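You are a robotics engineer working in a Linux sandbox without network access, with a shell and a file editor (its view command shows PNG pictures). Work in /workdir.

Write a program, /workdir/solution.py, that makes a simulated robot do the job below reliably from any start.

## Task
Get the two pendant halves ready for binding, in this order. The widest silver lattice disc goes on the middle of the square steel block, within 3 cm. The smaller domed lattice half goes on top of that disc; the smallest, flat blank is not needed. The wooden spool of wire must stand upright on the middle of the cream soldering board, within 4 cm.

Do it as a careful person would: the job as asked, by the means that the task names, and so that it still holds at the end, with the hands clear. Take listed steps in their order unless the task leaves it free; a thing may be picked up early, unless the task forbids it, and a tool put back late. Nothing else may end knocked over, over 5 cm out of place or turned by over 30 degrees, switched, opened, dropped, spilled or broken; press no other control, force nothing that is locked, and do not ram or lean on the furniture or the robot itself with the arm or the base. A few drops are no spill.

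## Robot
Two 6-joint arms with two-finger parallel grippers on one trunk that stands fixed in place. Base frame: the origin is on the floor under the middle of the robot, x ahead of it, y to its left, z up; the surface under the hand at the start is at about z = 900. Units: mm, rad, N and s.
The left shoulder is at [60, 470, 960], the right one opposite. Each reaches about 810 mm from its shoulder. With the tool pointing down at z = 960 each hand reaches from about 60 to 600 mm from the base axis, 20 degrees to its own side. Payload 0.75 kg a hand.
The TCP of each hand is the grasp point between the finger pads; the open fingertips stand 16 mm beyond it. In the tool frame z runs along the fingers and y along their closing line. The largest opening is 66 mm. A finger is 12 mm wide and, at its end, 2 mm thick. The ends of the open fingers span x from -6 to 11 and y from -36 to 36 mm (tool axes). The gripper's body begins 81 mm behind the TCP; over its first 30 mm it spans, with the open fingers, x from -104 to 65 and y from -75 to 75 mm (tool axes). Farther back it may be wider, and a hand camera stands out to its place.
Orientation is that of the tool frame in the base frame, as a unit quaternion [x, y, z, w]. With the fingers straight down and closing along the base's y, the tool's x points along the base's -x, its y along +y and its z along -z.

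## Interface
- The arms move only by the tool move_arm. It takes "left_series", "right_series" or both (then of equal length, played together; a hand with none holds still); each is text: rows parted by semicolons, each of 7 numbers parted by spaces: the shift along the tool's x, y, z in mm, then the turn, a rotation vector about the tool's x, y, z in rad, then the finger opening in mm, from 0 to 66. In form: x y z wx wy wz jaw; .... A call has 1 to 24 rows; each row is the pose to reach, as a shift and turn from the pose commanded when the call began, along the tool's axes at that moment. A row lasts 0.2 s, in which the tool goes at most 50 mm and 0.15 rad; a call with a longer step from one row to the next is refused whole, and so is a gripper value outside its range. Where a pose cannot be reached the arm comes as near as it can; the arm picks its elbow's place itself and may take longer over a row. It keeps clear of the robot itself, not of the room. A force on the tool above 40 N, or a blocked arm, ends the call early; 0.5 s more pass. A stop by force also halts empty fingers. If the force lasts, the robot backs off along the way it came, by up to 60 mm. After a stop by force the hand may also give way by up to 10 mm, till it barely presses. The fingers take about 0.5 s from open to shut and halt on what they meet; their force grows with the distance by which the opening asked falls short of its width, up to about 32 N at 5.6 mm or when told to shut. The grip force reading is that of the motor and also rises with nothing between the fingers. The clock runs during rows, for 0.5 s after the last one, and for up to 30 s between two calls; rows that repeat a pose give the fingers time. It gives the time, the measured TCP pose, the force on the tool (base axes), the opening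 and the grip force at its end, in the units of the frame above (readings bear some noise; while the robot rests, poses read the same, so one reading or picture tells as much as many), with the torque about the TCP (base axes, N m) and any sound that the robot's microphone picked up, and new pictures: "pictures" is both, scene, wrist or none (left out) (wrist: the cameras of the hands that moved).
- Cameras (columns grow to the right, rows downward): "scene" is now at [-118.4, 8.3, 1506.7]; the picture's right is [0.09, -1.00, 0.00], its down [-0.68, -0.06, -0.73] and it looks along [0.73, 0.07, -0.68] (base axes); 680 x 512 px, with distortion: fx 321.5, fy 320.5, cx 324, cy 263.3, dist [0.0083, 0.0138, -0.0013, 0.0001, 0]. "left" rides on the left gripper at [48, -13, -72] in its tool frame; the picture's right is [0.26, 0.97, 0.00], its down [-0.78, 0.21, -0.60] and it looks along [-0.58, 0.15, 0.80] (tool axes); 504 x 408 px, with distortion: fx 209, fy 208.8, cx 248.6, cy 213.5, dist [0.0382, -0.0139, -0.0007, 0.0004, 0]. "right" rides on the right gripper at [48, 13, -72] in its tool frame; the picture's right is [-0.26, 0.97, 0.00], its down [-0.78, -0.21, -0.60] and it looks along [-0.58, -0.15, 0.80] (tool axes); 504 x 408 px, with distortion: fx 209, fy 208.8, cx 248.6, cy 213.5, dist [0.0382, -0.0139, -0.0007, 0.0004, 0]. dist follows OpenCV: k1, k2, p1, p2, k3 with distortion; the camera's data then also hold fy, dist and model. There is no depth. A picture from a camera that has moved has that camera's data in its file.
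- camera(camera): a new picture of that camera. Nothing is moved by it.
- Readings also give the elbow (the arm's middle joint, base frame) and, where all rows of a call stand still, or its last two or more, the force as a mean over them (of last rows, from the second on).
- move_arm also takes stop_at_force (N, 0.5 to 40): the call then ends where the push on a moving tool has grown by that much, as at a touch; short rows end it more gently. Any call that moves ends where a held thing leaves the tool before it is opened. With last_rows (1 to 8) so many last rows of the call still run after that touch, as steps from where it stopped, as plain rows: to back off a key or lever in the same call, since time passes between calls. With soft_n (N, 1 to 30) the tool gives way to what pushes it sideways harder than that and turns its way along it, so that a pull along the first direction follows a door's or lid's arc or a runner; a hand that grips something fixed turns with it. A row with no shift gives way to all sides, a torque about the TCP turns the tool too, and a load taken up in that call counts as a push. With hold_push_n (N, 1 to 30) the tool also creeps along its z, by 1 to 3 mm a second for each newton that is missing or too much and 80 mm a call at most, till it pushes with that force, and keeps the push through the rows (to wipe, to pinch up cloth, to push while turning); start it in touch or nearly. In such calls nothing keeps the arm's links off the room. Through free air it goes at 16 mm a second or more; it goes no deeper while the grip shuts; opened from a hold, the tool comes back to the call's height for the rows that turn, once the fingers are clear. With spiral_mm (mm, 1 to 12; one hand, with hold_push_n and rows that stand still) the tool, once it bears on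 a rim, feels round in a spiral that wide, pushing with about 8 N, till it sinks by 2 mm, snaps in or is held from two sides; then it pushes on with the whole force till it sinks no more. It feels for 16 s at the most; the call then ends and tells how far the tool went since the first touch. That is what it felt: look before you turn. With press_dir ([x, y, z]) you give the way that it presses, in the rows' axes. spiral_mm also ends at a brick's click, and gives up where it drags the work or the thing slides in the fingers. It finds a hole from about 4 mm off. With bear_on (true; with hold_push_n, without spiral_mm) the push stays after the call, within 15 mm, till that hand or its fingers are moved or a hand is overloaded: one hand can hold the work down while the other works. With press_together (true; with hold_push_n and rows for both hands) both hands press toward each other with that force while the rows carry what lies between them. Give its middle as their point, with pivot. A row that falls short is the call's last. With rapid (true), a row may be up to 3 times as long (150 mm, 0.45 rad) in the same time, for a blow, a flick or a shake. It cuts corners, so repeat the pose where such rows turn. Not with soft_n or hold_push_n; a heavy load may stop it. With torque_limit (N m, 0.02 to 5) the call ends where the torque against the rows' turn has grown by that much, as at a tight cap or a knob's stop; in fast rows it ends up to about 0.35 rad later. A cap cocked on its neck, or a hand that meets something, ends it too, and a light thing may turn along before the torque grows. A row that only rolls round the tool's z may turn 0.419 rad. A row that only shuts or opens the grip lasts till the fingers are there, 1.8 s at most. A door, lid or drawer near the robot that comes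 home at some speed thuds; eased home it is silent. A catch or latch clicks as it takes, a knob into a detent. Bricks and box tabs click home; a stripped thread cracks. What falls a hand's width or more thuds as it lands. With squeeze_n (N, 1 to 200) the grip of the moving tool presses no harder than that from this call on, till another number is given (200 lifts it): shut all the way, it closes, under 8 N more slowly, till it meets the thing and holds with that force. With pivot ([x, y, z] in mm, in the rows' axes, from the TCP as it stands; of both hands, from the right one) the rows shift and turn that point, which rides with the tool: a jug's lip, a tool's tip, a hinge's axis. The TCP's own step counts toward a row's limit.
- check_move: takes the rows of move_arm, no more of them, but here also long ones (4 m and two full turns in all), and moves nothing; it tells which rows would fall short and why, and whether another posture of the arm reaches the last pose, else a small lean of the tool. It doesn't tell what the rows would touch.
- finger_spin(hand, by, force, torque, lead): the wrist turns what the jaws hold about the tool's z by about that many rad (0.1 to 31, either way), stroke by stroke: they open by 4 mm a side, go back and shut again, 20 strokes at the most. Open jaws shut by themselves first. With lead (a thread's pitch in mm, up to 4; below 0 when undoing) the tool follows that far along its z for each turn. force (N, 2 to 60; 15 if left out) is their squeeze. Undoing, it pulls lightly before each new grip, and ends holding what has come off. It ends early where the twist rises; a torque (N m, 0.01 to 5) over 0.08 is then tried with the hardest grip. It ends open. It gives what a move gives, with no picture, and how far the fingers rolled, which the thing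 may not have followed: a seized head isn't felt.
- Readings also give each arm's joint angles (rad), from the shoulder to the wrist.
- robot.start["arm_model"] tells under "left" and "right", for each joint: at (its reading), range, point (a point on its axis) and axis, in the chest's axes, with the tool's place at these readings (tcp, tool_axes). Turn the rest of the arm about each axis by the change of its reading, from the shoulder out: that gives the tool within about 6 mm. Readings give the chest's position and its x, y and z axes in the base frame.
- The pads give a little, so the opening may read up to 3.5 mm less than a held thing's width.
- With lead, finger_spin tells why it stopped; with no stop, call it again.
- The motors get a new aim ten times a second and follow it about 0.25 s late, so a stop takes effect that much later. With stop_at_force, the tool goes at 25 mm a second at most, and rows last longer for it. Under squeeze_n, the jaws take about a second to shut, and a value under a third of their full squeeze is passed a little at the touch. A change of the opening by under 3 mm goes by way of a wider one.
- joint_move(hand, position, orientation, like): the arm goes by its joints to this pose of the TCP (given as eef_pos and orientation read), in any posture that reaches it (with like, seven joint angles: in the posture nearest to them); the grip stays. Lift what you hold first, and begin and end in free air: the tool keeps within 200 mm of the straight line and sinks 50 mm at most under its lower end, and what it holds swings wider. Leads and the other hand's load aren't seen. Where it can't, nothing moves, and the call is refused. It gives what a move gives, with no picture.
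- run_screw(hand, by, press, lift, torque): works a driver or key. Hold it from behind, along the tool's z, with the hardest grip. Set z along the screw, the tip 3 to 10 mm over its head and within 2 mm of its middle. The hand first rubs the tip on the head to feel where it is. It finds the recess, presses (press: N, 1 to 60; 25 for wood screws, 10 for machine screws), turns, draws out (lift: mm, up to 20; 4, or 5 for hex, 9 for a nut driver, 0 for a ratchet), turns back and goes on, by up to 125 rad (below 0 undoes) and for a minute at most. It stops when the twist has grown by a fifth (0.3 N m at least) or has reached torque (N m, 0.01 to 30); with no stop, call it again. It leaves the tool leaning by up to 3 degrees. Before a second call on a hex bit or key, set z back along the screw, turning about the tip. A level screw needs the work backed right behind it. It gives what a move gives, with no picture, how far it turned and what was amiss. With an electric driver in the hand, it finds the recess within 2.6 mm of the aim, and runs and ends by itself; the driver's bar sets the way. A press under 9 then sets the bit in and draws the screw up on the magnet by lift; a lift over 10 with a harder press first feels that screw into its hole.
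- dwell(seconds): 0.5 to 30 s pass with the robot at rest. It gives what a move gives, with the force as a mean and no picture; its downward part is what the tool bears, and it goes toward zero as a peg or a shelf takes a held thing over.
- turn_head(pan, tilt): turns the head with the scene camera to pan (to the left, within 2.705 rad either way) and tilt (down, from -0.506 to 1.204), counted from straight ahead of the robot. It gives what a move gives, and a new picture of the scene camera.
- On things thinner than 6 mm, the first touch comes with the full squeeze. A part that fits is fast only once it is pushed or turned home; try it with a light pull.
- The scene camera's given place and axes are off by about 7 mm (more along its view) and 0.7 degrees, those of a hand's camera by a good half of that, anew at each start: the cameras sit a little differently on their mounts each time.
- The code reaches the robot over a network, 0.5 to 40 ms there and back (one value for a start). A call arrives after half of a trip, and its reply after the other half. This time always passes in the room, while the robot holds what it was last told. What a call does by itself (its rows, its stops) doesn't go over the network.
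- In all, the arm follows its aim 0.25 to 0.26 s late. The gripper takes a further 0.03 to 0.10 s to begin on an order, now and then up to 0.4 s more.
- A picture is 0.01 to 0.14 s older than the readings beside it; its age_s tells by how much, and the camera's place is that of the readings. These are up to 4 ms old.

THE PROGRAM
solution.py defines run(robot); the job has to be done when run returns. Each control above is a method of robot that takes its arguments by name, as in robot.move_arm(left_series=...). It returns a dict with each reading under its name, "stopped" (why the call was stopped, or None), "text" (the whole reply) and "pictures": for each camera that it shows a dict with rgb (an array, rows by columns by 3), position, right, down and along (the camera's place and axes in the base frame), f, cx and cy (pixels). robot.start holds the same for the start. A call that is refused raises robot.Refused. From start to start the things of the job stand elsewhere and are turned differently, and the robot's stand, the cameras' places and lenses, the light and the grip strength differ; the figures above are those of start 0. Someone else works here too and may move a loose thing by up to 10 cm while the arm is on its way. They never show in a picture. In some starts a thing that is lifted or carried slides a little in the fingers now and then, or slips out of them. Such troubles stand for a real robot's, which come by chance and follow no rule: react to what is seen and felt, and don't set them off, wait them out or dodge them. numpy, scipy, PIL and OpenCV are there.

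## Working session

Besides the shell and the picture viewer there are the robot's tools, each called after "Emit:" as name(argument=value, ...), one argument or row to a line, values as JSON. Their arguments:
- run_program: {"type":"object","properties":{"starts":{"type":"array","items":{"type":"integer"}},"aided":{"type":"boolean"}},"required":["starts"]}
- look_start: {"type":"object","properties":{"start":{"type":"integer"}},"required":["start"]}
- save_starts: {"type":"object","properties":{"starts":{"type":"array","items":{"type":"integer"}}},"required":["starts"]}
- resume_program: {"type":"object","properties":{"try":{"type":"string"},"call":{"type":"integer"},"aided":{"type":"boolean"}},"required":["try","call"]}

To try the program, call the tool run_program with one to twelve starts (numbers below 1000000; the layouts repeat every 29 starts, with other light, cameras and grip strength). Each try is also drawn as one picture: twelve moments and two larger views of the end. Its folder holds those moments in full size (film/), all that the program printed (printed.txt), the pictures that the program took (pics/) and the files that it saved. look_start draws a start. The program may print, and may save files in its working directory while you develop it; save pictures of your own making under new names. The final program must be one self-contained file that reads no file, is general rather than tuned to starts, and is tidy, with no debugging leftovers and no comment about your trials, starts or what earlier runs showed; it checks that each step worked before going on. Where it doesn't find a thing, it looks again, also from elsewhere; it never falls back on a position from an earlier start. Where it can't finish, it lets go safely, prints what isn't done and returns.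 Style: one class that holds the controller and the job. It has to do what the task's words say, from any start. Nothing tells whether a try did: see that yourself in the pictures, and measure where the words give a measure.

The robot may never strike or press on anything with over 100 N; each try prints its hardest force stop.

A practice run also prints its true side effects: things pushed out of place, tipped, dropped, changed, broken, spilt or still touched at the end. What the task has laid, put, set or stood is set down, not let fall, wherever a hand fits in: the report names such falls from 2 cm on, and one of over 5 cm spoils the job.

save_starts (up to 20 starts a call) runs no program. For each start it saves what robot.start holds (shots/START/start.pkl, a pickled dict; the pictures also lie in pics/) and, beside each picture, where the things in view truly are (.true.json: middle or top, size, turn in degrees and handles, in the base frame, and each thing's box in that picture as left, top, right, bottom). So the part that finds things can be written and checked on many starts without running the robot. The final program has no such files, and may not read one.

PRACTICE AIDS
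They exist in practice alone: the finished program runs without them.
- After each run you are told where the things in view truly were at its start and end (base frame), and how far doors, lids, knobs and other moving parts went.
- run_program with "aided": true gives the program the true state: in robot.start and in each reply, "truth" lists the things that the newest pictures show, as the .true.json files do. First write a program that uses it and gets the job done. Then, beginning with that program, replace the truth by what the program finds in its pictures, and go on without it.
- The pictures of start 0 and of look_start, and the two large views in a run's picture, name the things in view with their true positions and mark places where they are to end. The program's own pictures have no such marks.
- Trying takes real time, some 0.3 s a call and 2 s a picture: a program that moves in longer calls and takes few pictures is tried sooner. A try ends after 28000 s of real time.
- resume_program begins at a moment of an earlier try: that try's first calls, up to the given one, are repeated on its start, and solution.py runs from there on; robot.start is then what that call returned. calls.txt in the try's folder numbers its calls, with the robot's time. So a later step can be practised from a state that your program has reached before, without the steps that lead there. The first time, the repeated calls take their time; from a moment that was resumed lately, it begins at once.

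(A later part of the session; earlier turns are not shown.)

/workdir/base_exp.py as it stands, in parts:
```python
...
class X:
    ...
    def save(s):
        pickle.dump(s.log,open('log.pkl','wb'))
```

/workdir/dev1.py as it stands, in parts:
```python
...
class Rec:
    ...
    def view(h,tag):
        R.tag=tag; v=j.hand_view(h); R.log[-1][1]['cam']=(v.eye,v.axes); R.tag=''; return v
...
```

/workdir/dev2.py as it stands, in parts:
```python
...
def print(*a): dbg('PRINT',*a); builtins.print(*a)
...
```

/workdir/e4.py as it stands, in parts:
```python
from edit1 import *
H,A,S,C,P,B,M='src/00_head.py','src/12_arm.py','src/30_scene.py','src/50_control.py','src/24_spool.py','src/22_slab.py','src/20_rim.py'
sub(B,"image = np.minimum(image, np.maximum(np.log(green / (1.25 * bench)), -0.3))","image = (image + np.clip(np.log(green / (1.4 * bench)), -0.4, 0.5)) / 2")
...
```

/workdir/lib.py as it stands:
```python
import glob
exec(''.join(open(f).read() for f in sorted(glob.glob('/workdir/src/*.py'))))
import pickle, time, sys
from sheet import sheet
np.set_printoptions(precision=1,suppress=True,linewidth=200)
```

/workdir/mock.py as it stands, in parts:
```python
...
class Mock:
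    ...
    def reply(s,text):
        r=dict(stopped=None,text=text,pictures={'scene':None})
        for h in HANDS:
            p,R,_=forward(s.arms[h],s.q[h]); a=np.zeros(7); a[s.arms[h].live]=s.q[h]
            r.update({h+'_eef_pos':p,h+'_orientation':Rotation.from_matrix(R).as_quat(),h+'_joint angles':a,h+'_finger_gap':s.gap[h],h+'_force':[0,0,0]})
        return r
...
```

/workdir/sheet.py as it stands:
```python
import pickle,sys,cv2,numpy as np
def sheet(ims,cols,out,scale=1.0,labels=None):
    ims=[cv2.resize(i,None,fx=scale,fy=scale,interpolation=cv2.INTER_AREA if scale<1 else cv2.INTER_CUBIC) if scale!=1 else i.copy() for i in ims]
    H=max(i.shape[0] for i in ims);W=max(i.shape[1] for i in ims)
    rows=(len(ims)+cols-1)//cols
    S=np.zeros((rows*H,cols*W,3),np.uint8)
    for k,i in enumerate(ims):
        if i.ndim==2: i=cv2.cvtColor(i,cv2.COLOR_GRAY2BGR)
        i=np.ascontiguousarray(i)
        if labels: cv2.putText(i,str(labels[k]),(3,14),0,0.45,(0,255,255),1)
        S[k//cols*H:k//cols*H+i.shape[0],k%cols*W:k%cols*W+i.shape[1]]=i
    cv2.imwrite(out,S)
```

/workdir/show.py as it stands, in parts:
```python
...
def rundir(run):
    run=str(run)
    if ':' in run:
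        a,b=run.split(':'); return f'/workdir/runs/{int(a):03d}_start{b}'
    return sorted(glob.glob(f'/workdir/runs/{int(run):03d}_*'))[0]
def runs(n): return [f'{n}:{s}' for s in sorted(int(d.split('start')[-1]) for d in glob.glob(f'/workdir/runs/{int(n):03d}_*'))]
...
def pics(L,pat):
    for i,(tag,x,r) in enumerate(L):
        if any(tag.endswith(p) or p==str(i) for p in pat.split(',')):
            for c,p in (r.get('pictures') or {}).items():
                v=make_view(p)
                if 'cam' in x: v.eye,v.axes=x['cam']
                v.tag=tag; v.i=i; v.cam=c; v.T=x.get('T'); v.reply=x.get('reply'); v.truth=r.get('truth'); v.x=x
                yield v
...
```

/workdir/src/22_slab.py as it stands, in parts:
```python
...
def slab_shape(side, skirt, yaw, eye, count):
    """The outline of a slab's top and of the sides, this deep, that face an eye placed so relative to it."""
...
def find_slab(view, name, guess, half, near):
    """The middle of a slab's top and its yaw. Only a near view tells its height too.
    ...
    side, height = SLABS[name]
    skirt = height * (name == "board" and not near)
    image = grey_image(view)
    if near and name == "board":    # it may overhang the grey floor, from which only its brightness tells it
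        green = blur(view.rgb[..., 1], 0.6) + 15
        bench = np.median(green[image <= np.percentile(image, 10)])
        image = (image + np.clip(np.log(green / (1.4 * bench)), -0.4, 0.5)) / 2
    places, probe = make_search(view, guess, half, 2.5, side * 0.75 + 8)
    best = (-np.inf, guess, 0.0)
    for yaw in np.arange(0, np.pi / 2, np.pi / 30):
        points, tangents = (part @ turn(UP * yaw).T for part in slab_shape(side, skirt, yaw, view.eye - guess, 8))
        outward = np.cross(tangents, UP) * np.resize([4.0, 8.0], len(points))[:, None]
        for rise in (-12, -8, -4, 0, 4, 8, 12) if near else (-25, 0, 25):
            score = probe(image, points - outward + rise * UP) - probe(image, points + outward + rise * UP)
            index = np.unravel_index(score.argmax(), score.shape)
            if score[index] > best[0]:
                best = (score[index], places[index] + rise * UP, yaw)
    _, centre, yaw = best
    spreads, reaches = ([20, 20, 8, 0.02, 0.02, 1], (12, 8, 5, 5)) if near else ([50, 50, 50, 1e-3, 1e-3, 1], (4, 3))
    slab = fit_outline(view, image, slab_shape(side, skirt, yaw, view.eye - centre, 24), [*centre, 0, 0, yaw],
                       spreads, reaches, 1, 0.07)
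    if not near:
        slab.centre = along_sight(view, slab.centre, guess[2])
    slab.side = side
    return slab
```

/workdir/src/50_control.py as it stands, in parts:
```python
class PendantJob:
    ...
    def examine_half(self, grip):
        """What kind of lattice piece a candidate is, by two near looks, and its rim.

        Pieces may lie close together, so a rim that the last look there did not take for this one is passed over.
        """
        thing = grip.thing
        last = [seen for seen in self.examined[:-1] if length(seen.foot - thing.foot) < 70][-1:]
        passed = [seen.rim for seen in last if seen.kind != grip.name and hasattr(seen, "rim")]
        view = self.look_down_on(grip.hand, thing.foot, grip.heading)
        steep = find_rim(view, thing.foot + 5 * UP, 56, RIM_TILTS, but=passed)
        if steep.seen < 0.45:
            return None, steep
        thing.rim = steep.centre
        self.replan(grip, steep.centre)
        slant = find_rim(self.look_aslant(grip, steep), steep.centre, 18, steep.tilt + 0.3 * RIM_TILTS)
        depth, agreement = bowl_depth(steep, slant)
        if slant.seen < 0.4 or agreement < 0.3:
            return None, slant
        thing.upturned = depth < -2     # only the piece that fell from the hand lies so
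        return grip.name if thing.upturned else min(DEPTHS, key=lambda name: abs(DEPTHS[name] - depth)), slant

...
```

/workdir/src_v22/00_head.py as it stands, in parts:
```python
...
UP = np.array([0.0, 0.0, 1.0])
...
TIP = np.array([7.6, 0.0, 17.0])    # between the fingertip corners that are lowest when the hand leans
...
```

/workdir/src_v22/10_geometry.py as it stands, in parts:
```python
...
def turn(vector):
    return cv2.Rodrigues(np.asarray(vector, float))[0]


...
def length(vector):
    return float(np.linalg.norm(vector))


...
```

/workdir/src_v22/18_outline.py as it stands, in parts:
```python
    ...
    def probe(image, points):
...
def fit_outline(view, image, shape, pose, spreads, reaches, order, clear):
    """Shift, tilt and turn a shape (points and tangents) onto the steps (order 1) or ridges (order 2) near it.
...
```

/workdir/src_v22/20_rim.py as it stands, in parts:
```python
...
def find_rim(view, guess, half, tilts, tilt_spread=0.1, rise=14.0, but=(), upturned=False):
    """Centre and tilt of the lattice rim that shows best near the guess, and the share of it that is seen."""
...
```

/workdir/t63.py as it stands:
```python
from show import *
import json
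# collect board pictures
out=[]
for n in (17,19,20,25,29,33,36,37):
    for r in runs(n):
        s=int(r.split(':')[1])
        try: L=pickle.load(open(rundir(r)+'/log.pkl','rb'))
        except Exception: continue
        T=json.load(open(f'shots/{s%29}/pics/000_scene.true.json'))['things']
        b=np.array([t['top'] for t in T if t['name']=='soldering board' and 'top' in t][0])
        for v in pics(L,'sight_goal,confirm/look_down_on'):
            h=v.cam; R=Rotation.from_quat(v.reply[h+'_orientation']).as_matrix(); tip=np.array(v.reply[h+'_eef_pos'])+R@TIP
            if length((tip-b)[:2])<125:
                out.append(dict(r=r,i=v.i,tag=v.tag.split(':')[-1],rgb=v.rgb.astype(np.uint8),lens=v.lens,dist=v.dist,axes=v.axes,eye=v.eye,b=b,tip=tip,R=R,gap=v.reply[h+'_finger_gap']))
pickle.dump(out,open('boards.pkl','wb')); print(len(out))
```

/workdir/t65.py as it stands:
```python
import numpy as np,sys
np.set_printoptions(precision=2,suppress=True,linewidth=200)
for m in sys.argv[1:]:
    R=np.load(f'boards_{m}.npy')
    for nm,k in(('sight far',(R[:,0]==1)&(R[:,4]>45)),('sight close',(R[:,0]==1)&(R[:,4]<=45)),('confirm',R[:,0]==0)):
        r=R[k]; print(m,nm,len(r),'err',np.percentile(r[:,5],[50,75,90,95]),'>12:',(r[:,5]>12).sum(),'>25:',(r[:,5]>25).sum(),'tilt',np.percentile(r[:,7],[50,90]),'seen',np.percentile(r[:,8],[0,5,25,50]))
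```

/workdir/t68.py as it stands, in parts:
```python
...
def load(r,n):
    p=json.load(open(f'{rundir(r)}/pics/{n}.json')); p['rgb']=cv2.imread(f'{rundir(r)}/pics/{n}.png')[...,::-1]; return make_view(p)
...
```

Emit:
run_program(
  starts=[213,215],
  aided=true,
)

```text
start 213: the program ran to its end; ended at 170 s after 121 calls; force stops 0; side effects: none; picture: runs/040_start213/film.png
truly, at the start (base frame, mm): part-formed pendant half middle [309.0, 283.0, 902.0], turned -152.0 degrees; steel bench block top [620.0, 168.0, 920.0], turned 80.0 degrees; finished pendant half middle [311.0, 2.0, 904.0], turned -97.0 degrees; binding wire spool middle [529.0, 27.0, 925.0], turned -143.0 degrees; soldering board top [361.0, -136.0, 914.0], turned -174.0 degrees; soldering board middle [361.0, -136.0, 907.0], turned -172.0 degrees; steel bench block middle [620.0, 168.0, 910.0], turned 86.0 degrees; medium doming die middle [560.0, 370.0, 926.0], turned -90.0 degrees; silver ring middle [543.0, -257.0, 906.0], turned -90.0 degrees; silver ring middle [535.0, -281.0, 906.0], turned -90.0 degrees; silver ring middle [567.0, -257.0, 906.0], turned -90.0 degrees; parts dish middle [555.0, -274.0, 909.0], turned -90.0 degrees; silver ring middle [555.0, -295.0, 906.0], turned -90.0 degrees; silver ring middle [575.0, -280.0, 906.0], turned -90.0 degrees; hand file middle [630.0, -269.0, 911.0], turned -86.0 degrees
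truly, at the end (base frame, mm): part-formed pendant half middle [620.0, 166.0, 922.0], turned -135.0 degrees; steel bench block top [620.0, 168.0, 920.0], turned 80.0 degrees; finished pendant half middle [620.0, 163.0, 926.0], turned -63.0 degrees; binding wire spool middle [362.0, -161.0, 939.0], turned -167.0 degrees; soldering board top [361.0, -136.0, 914.0], turned -174.0 degrees; nail brush middle [512.0, -700.0, 917.0], turned -90.0 degrees; slim ball punch middle [560.0, 722.0, 951.0], turned -90.0 degrees; smaller ball punch middle [560.0, 670.0, 952.0], turned -90.0 degrees; smallest ball punch middle [560.0, 774.0, 950.0], turned -90.0 degrees; small ball punch middle [560.0, 618.0, 953.0], turned -90.0 degrees; punch rack middle [560.0, 670.0, 920.0], turned -90.0 degrees; medium ball punch middle [560.0, 566.0, 955.0], turned -90.0 degrees; gas knob middle [560.0, -504.0, 1056.0], turned to 0.0 degrees (shut 0.0, open 90.0); spark button middle [551.0, -478.0, 1025.0], slid to -0.0 (shut 0.0, open 5.0); butane torch middle [566.0, -520.0, 972.0], turned -70.0 degrees
truly, parts that move: gas knob turns from 0 (shut) to 90 (open) degrees: 0 at the start, 0 to 0 on the way, 0 at the end; spark button slides from 0 (shut) to 5 (open) mm: -0 at the start, -0 to -0 on the way, -0 at the end; chain-nose pliers handle turns from 0 (shut) to 28 (open) degrees: 0 at the start, 0 to 0 on the way, 0 at the end
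The disc is 3 mm from the middle of the block.
The dome is 8 mm from the middle of the block.
The spool is 24 mm from the middle of the board.
The job is done.

start 215: the program ran to its end; ended at 180 s after 130 calls; force stops 2, the hardest at 40 N; side effects: none; picture: runs/040_start215/film.png
truly, at the start (base frame, mm): part-formed pendant half middle [432.0, 155.0, 902.0], turned 172.0 degrees; steel bench block top [670.0, 107.0, 920.0], turned 60.0 degrees; finished pendant half middle [449.0, 3.0, 904.0], turned 50.0 degrees; binding wire spool middle [565.0, -5.0, 925.0], turned -27.0 degrees; soldering board top [472.0, -183.0, 914.0], turned -157.0 degrees; soldering board middle [472.0, -183.0, 907.0], turned -155.0 degrees; medium doming die middle [610.0, 270.0, 926.0], turned -90.0 degrees; steel bench block middle [670.0, 107.0, 910.0], turned 66.0 degrees; medium ball punch middle [610.0, 466.0, 955.0], turned -90.0 degrees
truly, at the end (base frame, mm): part-formed pendant half middle [670.0, 108.0, 922.0], turned -180.0 degrees; steel bench block top [670.0, 107.0, 920.0], turned 60.0 degrees; finished pendant half middle [670.0, 108.0, 926.0], turned 69.0 degrees; binding wire spool middle [475.0, -181.0, 939.0], turned -40.0 degrees; soldering board top [472.0, -183.0, 914.0], turned -157.0 degrees; nail brush middle [562.0, -800.0, 917.0], turned -90.0 degrees; smallest ball punch middle [610.0, 674.0, 950.0], turned -90.0 degrees; slim ball punch middle [610.0, 622.0, 951.0], turned -90.0 degrees
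truly, parts that move: chain-nose pliers handle turns from 0 (shut) to 28 (open) degrees: 0 at the start, 0 to 0 on the way, 0 at the end; spark button slides from 0 (shut) to 5 (open) mm: -0 at the start, -0 to -0 on the way, -0 at the end
The disc is 2 mm from the middle of the block.
The dome is 3 mm from the middle of the block.
The spool is 4 mm from the middle of the board.
The job is done.
```

```bash
cd /workdir && grep -n -B3 -A1 -E "find_(slab|rim)" runs/040_start215/debug.txt | grep -v -e picture -e "tilt \[-\?0\. *-\?0\.\]" | grep -A3 -E "sight_goal|hover" | sed 's/  */ /g' | cut -c1-120 | sed -n 6,24p; echo; grep -A3 "sight_goal" runs/040_start213/debug.txt | tail -6 | sed 's/  */ /g' | cut -c1-120;  grep -E "plan_grip spool" runs/040_start213/debug.txt | tail -1; grep -E "F \[-?(3[0-9]|4)" runs/040_start215/debug.txt | sed 's/  */ /g' | cut -c1-120 | head
```

```text
109- 69 sight_goal/carry/follow l [631.1 120. 947.1] F [4.0, -1.9, 5.9] 39.5
110- T finished [630.0, 120.0, 952.0] 1
112: * find_slab [668.9 107.6 918. ] tilt [-1.7 1.4] seen 0.79 score 0.00
113- 71 hover/reach/follow l [670.7 108. 959.8] F [-28.6, 15.7, -6.0] 39.5
114- T finished [670.0, 108.0, 965.0] 1
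116: * find_rim [668. 108.1 922.8] tilt [-1.8 1.7] seen 0.68 score 0.00
117- 73 hover/reach/follow l [670.6 106.7 940.1] F [6.6, -3.7, 6.7] 39.5
--
137- 88 release/reach/follow l [667.7 107.8 954.6] F [-24.8, 13.2, -3.9] 55.5
138- 89 confirm/look_down_on/follow l [ 609. 144.5 1027.1] F [25.2, -15.2, 5.9] 65.9
--
168- 105 sight_goal/carry/follow r [ 430.6 -210.9 967.4] F [11.3, 9.3, -1.1] 31.4
169- T binding w [426.0, -214.0, 969.0] 1
171: * find_slab [ 472.6 -183.1 908.6] tilt [-1. 0.5] seen 0.65 score 0.00
172- 107 hover/reach/follow r [ 476. -180.2 963.4] F [-12.1, -6.9, -2.2] 31.4
--
198- 127 confirm/look_down_on/follow r [ 460.3 -187.3 1019.9] F [-16.8, -10.3, -7.8] 65.9
199- * calibrate_mount [ 45.1 8.4 -75.9] 0.51

 86 sight_goal/carry/follow l [341.2 -77.2 965.3] F [-9.9, 17.9, -2.3] 31.2
 T binding w [334.0, -79.0, 965.0] 1
 87 sight_goal/carry/follow l [336.2 -88. 965.5] F [-9.3, 20.1, -4.4] 31.2
 T binding w [329.0, -90.0, 965.0] 0
 88 picture
 * find_slab [ 365.1 -152.9 911.2] tilt [-0.4 0.1] seen 0.48 score 0.00
   * plan_grip spool left cost - lean 0.75 head -0.77 -1.13
 21 hover/reach/follow l [669.3 109.9 935.3] F [-30.8, 17.1, -5.7] 39.4
 24 hover/reach/follow l [668.9 106.2 948.1] F [35.4, -19.3, 3.1] 39.4
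 27 set_down/sink/nudge l [668.3 106.9 941.1] F [30.8, -19.2, 2.6] 39.4
 28 set_down/sink/nudge l [669. 107.9 938.4] F [31.9, -18.0, 2.6] 39.4
 29 set_down/sink/nudge l [668.2 108.5 931.3] F [34.0, -20.4, 2.6] 39.4
 30 set_down/sink/nudge l [668.9 109.4 929.3] F [31.7, -17.9, 2.1] 39.4
 58 surround_half/sink/nudge l [450.6 2.2 906.7] F [-4.5, 4.1, 4.3] 56.0
 59 surround_half/sink/nudge l [450.8 1.8 904.7] F [-4.2, 3.8, 3.7] 56.0
 69 sight_goal/carry/follow l [631.1 120. 947.1] F [4.0, -1.9, 5.9] 39.5
```

```bash
cd /workdir && sed -i 's/for n in (17,19,20,25,29,33,36,37)/for n in (17,19,20,25,29,33,36,37,38,40)/' t63.py && python3 t63.py && cat > t69.py <<'EOF'
from show import *
import json,re
out=[]
for n in (17,19,20,25,29,32,33,34,36,38,40):
    for r in runs(n):
        s=int(r.split(':')[1])
        try: L=pickle.load(open(rundir(r)+'/log.pkl','rb'))
        except Exception: continue
        T=json.load(open(f'shots/{s%29}/pics/000_scene.true.json'))['things']
        b=np.array([t['top'] for t in T if t['name']=='steel bench block' and 'top' in t][0])
        prev=None
        for v in pics(L,'sight_goal'):
            h=v.cam; R=Rotation.from_quat(v.reply[h+'_orientation']).as_matrix(); tip=np.array(v.reply[h+'_eef_pos'])+R@TIP
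            if length((tip-b)[:2])<100 and v.reply[h+'_finger_gap']>36:
                out.append(dict(r=r,i=v.i,hover='hover' in L[v.i-1][0],rgb=v.rgb.astype(np.uint8),lens=v.lens,dist=v.dist,axes=v.axes,eye=v.eye,b=b,tip=tip))
pickle.dump(out,open('blocks.pkl','wb')); print(len(out),sum(o['hover'] for o in out))
EOF
python3 t69.py
export OMP_NUM_THREADS=1 OPENBLAS_NUM_THREADS=1
python3 t64.py src; cp boards_src.npy boards_v22.npy
python3 - <<'EOF'
p='src/22_slab.py'; s=open(p).read()
a=s.index("    best = (-np.inf, guess, 0.0)"); b=s.index("    if not near:\n        slab.centre")
s=s[:a]+'''    spreads, reaches = ([20, 20, 8, 0.02, 0.02, 1], (12, 8, 5, 5)) if near else ([50, 50, 50, 1e-3, 1e-3, 1], (4, 3))
    fits = []
    for tilt in 0.17 * TILTS if near else TILTS[:1]:
        found = []
        for yaw in np.arange(0, np.pi / 2, np.pi / 30):
            frame = turn([*tilt, 0]) @ turn(UP * yaw)
            points, tangents = (part @ frame.T for part in slab_shape(side, skirt, yaw, view.eye - guess, 8))
            outward = np.cross(tangents, UP) * np.resize([4.0, 8.0], len(points))[:, None]
            for rise in np.outer((-12, -8, -4, 0, 4, 8, 12) if near else (-25, 0, 25), UP):
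                score = probe(image, points - outward + rise) - probe(image, points + outward + rise)
                found.append((score.max(), *(places.reshape(-1, 3)[score.argmax()] + rise), *tilt, yaw))
        pose = max(found)[1:]
        shape = slab_shape(side, skirt, pose[5], view.eye - pose[:3], 24)
        fits.append(fit_outline(view, image, shape, pose, spreads, reaches, 1, 0.07))
        if fits[0].seen > 0.62:
            break
    slab = max(fits, key=lambda fit: fit.seen - 0.5 * length(fit.tilt))
'''+s[b:]
open(p,'w').write(s)
EOF
sed -i 's/RIM_TILTS/TILTS/g' src/*.py; bash build.sh; time python3 t64.py src; python3 t65.py v22 src
python3 - <<'EOF'
import numpy as np
np.set_printoptions(precision=2,suppress=True,linewidth=200)
T=np.load('boards_src.npy'); O=np.load('boards_v22.npy')
k=np.abs(T[:,5]-O[:,5])>1.5; print(np.c_[T[k][:,:9],O[k,5:9]])
EOF
```

```text
222
312 104
unused [] long []
missing attrs [] unused methods []Traceback (most recent call last):
  File "/workdir/t64.py", line 24, in <module>
    rows.append((sight,int(b['r'].split(':')[0]),int(b['r'].split(':')[1]),b['i'],length((b['tip']-b['b'])[:2]),length((s.centre-b['b'])[:2]),s.centre[2]-914,np.degrees(length(s.tilt)),s.seen,s.score))
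                                                                                                                                                                                                ^^^^^^^
AttributeError: 'types.SimpleNamespace' object has no attribute 'score'
cp: cannot stat 'boards_src.npy': No such file or directory
Traceback (most recent call last):
  File "/workdir/t64.py", line 24, in <module>
    rows.append((sight,int(b['r'].split(':')[0]),int(b['r'].split(':')[1]),b['i'],length((b['tip']-b['b'])[:2]),length((s.centre-b['b'])[:2]),s.centre[2]-914,np.degrees(length(s.tilt)),s.seen,s.score))
                                                                                                                                                                                                ^^^^^^^
AttributeError: 'types.SimpleNamespace' object has no attribute 'score'

real	0m2.477s
user	0m2.172s
sys	0m0.300s
Traceback (most recent call last):
  File "/workdir/t65.py", line 4, in <module>
    R=np.load(f'boards_{m}.npy')
FileNotFoundError: [Errno 2] No such file or directory: 'boards_v22.npy'
Traceback (most recent call last):
  File "<stdin>", line 3, in <module>
FileNotFoundError: [Errno 2] No such file or directory: 'boards_src.npy'
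```

```bash
cd /workdir && cat > t70.py <<'EOF'
import glob,sys,pickle
src=sys.argv[1]
exec(''.join(open(f).read() for f in sorted(glob.glob(f'/workdir/{src}/*.py'))))
def V(b): return SimpleNamespace(rgb=b['rgb'].astype(np.float32),lens=b['lens'],dist=b['dist'],axes=b['axes'],eye=b['eye'])
rng=np.random.default_rng(0); rows=[]
for b in pickle.load(open('boards.pkl','rb')):
    sight='sight' in b['tag']
    s=find_slab(V(b),'board',b['b']+rng.normal(0,[8,8,2])-[0,0,3],120 if sight else 40,True)
    rows.append((sight,*map(int,b['r'].split(':')),b['i'],length((b['tip']-b['b'])[:2]),length((s.centre-b['b'])[:2]),s.centre[2]-914,np.degrees(length(s.tilt)),s.seen))
np.save(f'boards_{src}.npy',np.array(rows)); rows=[]; rims=[]
for b in pickle.load(open('blocks.pkl','rb')):
    if not b['hover']:
        s=find_slab(V(b),'block',b['b']+rng.normal(0,[8,8,2]),120,True)
        rows.append((1,*map(int,b['r'].split(':')),b['i'],99,length((s.centre-b['b'])[:2]),s.centre[2]-920,np.degrees(length(s.tilt)),s.seen))
    else:
        v=V(b); s2=find_slab(v,'block',s.centre,20,True)
        ds=[find_rim(v,q.centre+4*UP,20,[q.tilt],0.01,rise) for q,rise in ((s,4.0),(s,8.0),(s2,4.0))]
        rims.append((*map(int,b['r'].split(':')),s2.seen,*[d.seen for d in ds],*[length((d.centre-ds[0].centre)[:2]) for d in ds[1:]],*[d.centre[2]-s.centre[2] for d in ds]))
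np.save(f'blocks_{src}.npy',np.array(rows)); np.save(f'rims_{src}.npy',np.array(rims))
EOF
cat > t71.py <<'EOF'
import numpy as np
np.set_printoptions(precision=2,suppress=True,linewidth=200)
for nm in('boards','blocks'):
    T=np.load(nm+'_src.npy'); O=np.load(nm+'_src_v22.npy')
    for r in (O,T): print(nm,len(r),'err',np.percentile(r[:,5],[50,75,90,95,99]),'tilt',np.percentile(r[:,7],[50,90,100]),'seen',np.percentile(r[:,8],[0,5,25,50]))
    k=np.abs(T[:,5]-O[:,5])>3; print(np.c_[T[k][:,:9],O[k,5:9]])
for s in('src_v22','src'):
    R=np.load(f'rims_{s}.npy'); print(s,np.percentile(R[:,2:6],[0,5,25,50],axis=0).T); print(R[np.argsort(R[:,3])[:6]])
EOF
export OMP_NUM_THREADS=1 OPENBLAS_NUM_THREADS=1; time (python3 t70.py src_v22 & python3 t70.py src; wait); python3 t71.py
```

```text
boards 222 err [ 6.45  9.49 12.52 14.68 23.43] tilt [1.78 3.88 6.02] seen [0.33 0.51 0.65 0.72]
boards 222 err [ 6.3   9.08 12.38 14.12 23.43] tilt [1.79 3.92 6.03] seen [0.35 0.53 0.66 0.72]
[[  1.    17.   121.    92.    78.     4.16  -1.02   2.7    0.65   9.71  -1.14   2.75   0.6 ]
 [  1.    19.   134.    84.    78.41   5.42  -3.75   3.74   0.64   9.45  -0.95   2.98   0.48]
 [  1.    36.   186.   107.    76.95   1.92  -4.46   1.75   0.57   9.43  -4.28   0.59   0.53]
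 [  1.    36.   192.    89.    85.28   6.13  -3.23   3.93   0.61  14.14  -3.4    4.88   0.61]
 [  1.    36.   192.    91.    76.76   7.01  -4.2    4.55   0.66  10.86  -1.68   2.74   0.48]
 [  1.    37.   148.    29.    16.19   6.99   3.26   2.53   0.5   12.15   2.75   2.66   0.46]
 [  1.    37.   195.    20.    44.6    8.38  -4.94   1.6    0.52  16.25  -3.85   2.46   0.5 ]
 [  1.    40.   213.    88.    54.02   6.66   1.52   5.22   0.69  17.34  -2.82   0.42   0.48]]
blocks 208 err [2.78 4.38 6.29 6.73 7.51] tilt [2.36 4.02 6.11] seen [0.58 0.73 0.76 0.79]
blocks 208 err [2.76 4.38 6.29 6.73 7.51] tilt [2.34 3.91 6.11] seen [0.65 0.73 0.76 0.79]
[]
src_v22 [[0.48 0.55 0.62 0.69]
 [0.35 0.43 0.49 0.56]
 [0.35 0.43 0.48 0.56]
 [0.4  0.42 0.5  0.55]]
[[  25.    157.      0.73    0.35    0.35    0.59    0.      2.56    3.78    3.78    5.34]
 [  17.    120.      0.56    0.36    0.36    0.47    0.      3.32   -1.31   -1.31    5.02]
 [  32.   1047.      0.55    0.36    0.36    0.42    0.      1.24    3.41    3.41    6.81]
 [  25.    156.      0.66    0.39    0.39    0.55    0.      3.24   -2.58   -2.58    2.93]
 [  32.   1006.      0.76    0.41    0.41    0.5     0.      0.31    1.11    1.11    1.2 ]
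 [  19.    134.      0.64    0.43    0.43    0.43    0.      0.58    5.94    5.94    6.91]]
src [[0.5  0.57 0.64 0.69]
 [0.36 0.43 0.49 0.56]
 [0.36 0.43 0.49 0.56]
 [0.35 0.43 0.5  0.56]]
[[  17.    120.      0.59    0.36    0.36    0.54    0.      2.73   -1.31   -1.31    3.69]
 [  32.   1047.      0.59    0.36    0.36    0.35    0.      0.74    3.41    3.41    2.23]
 [  25.    156.      0.66    0.39    0.39    0.55    0.      3.24   -2.58   -2.58    2.93]
 [  32.   1006.      0.76    0.41    0.41    0.5     0.      0.31    1.11    1.11    1.2 ]
 [  19.    134.      0.64    0.43    0.43    0.43    0.      0.58    5.94    5.94    6.91]
 [  38.    196.      0.5     0.43    0.43    0.42    0.      0.45   -1.43   -1.43   -2.21]]
real	2m43.747s
user	4m36.404s
sys	0m6.346s
```

```bash
cd /workdir && cat > t72.py <<'EOF'
from lib import *
def V(b): return SimpleNamespace(rgb=b['rgb'].astype(np.float32),lens=b['lens'],dist=b['dist'],axes=b['axes'],eye=b['eye'])
B=pickle.load(open('blocks.pkl','rb')); part=int(sys.argv[1]); rng=np.random.default_rng(1); rims=[]; t=0
for k,i in enumerate([i for i,b in enumerate(B) if b['hover']]):
    if k%2!=part: continue
    b=B[i]; s=find_slab(V(B[i-1]),'block',b['b']+rng.normal(0,[8,8,2]),120,True); v=V(b)
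    d0=find_rim(v,s.centre+4*UP,20,[s.tilt],0.01,4.0); t0=time.time()
    d1=find_rim(v,s.centre+4*UP,20,s.tilt+0.1*TILTS,0.01,4.0); t+=time.time()-t0
    d2=find_rim(v,s.centre+4*UP+[45,0,0],8,s.tilt+0.1*TILTS,0.01,4.0)
    rims.append((*map(int,b['r'].split(':')),d0.seen,d1.seen,d2.seen,length((d1.centre-d0.centre)[:2]),d0.centre[2]-s.centre[2],d1.centre[2]-s.centre[2]))
np.save(f'rims{part}.npy',np.array(rims)); print(t/len(rims))
EOF
export OMP_NUM_THREADS=1 OPENBLAS_NUM_THREADS=1; python3 t72.py 0 & python3 t72.py 1; wait; python3 - <<'EOF'
import numpy as np
np.set_printoptions(precision=2,suppress=True,linewidth=200)
R=np.vstack([np.load(f'/workdir/rims{p}.npy') for p in(0,1)]); print(np.percentile(R[:,2:5],[0,5,25,50,100],axis=0).T); print(R[np.argsort(R[:,2])[:6]]); print(R[np.argsort(-R[:,5])[:6]])
EOF
```

```text
1.1083069902199965
1.1834093148891742
[[0.27 0.38 0.49 0.56 0.73]
 [0.39 0.5  0.56 0.61 0.76]
 [0.12 0.25 0.37 0.41 0.58]]
[[  25.    157.      0.27    0.39    0.34    0.52    2.16    2.36]
 [  25.    157.      0.32    0.42    0.43    3.09   -1.91    0.25]
 [  17.    120.      0.35    0.54    0.44    3.42   -1.39    4.45]
 [  32.   1047.      0.36    0.57    0.49    1.16    3.6     6.94]
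 [  38.    196.      0.38    0.46    0.38    1.4    -1.4     0.81]
 [  25.    156.      0.38    0.57    0.44    1.61   -3.07    0.41]]
[[ 17.   120.     0.35   0.54   0.44   3.42  -1.39   4.45]
 [ 25.   157.     0.32   0.42   0.43   3.09  -1.91   0.25]
 [ 36.   191.     0.62   0.64   0.25   2.77   2.74   4.75]
 [ 38.   198.     0.46   0.54   0.38   2.16   3.87   6.7 ]
 [ 34.   167.     0.56   0.6    0.34   1.92   6.06   3.85]
 [ 29.   169.     0.43   0.46   0.39   1.83   3.93   5.84]]
```

```bash
cd /workdir && python3 - <<'EOF'
p='src/22_slab.py'; s=open(p).read()
s=s.replace("    for tilt in 0.17 * TILTS if near else TILTS[:1]:\n","    for tilt in 0.17 * TILTS if near else TILTS[:1]:    # a hand leans some degrees otherwise than it reads\n")
open(p,'w').write(s)
EOF
sed -n 10,60p src/22_slab.py; bash build.sh; rm -rf src_v23; cp -r src src_v23; cp solution.py final_v23.py; grep -n TILTS src/*.py | cut -c1-150
```

```text
def slab_shape(side, skirt, yaw, eye, count):
    """The outline of a slab's top and of the sides, this deep, that face an eye placed so relative to it."""
    points, tangents = [], []
    for outward in circle(4):
        drop = skirt * ((turn(UP * yaw) @ outward) @ eye > side / 2)
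        along = np.cross(UP, outward)
        points += [side * (outward / 2 + share * along) - drop * UP for share in np.linspace(-0.44, 0.44, count)]
        tangents += [along] * count
    return np.array(points), np.array(tangents)


def find_slab(view, name, guess, half, near):
    """The middle of a slab's top and its yaw. Only a near view tells its height too.

    The block's sides mirror the bench; the board's merge with its top from afar and are darker from near.
    """
    side, height = SLABS[name]
    skirt = height * (name == "board" and not near)
    image = grey_image(view)
    if near and name == "board":    # it may overhang the grey floor, from which only its brightness tells it
        green = blur(view.rgb[..., 1], 0.6) + 15
        bench = np.median(green[image <= np.percentile(image, 10)])
        image = (image + np.clip(np.log(green / (1.4 * bench)), -0.4, 0.5)) / 2
    places, probe = make_search(view, guess, half, 2.5, side * 0.75 + 8)
    spreads, reaches = ([20, 20, 8, 0.02, 0.02, 1], (12, 8, 5, 5)) if near else ([50, 50, 50, 1e-3, 1e-3, 1], (4, 3))
    fits = []
    for tilt in 0.17 * TILTS if near else TILTS[:1]:    # a hand leans some degrees otherwise than it reads
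        found = []
        for yaw in np.arange(0, np.pi / 2, np.pi / 30):
            frame = turn([*tilt, 0]) @ turn(UP * yaw)
            points, tangents = (part @ frame.T for part in slab_shape(side, skirt, yaw, view.eye - guess, 8))
            outward = np.cross(tangents, UP) * np.resize([4.0, 8.0], len(points))[:, None]
            for rise in np.outer((-12, -8, -4, 0, 4, 8, 12) if near else (-25, 0, 25), UP):
                score = probe(image, points - outward + rise) - probe(image, points + outward + rise)
                found.append((score.max(), *(places.reshape(-1, 3)[score.argmax()] + rise), *tilt, yaw))
        pose = max(found)[1:]
        shape = slab_shape(side, skirt, pose[5], view.eye - pose[:3], 24)
        fits.append(fit_outline(view, image, shape, pose, spreads, reaches, 1, 0.07))
        if fits[0].seen > 0.62:
            break
    slab = max(fits, key=lambda fit: fit.seen - 0.5 * length(fit.tilt))
    if not near:
        slab.centre = along_sight(view, slab.centre, guess[2])
    slab.side = side
    return slab
unused [] long []
missing attrs [] unused methods []
src/00_head.py:28:TILTS = np.array([(0, 0), (0.35, 0), (0.18, 0.3), (-0.18, 0.3), (-0.35, 0), (-0.18, -0.3), (0.18, -0.3)])
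src/22_slab.py:37:    for tilt in 0.17 * TILTS if near else TILTS[:1]:    # a hand leans some degrees otherwise than it reads
src/50_control.py:314:        steep = find_rim(view, thing.foot + 5 * UP, 56, TILTS, but=passed)
src/50_control.py:319:        slant = find_rim(self.look_aslant(grip, steep), steep.centre, 18, steep.tilt + 0.3 * TILTS)
src/50_control.py:373:        return find_rim(self.look_aslant(grip, rim), grip.thing.rim, 18, 0.15 * TILTS, 0.04, upturned=True)
```

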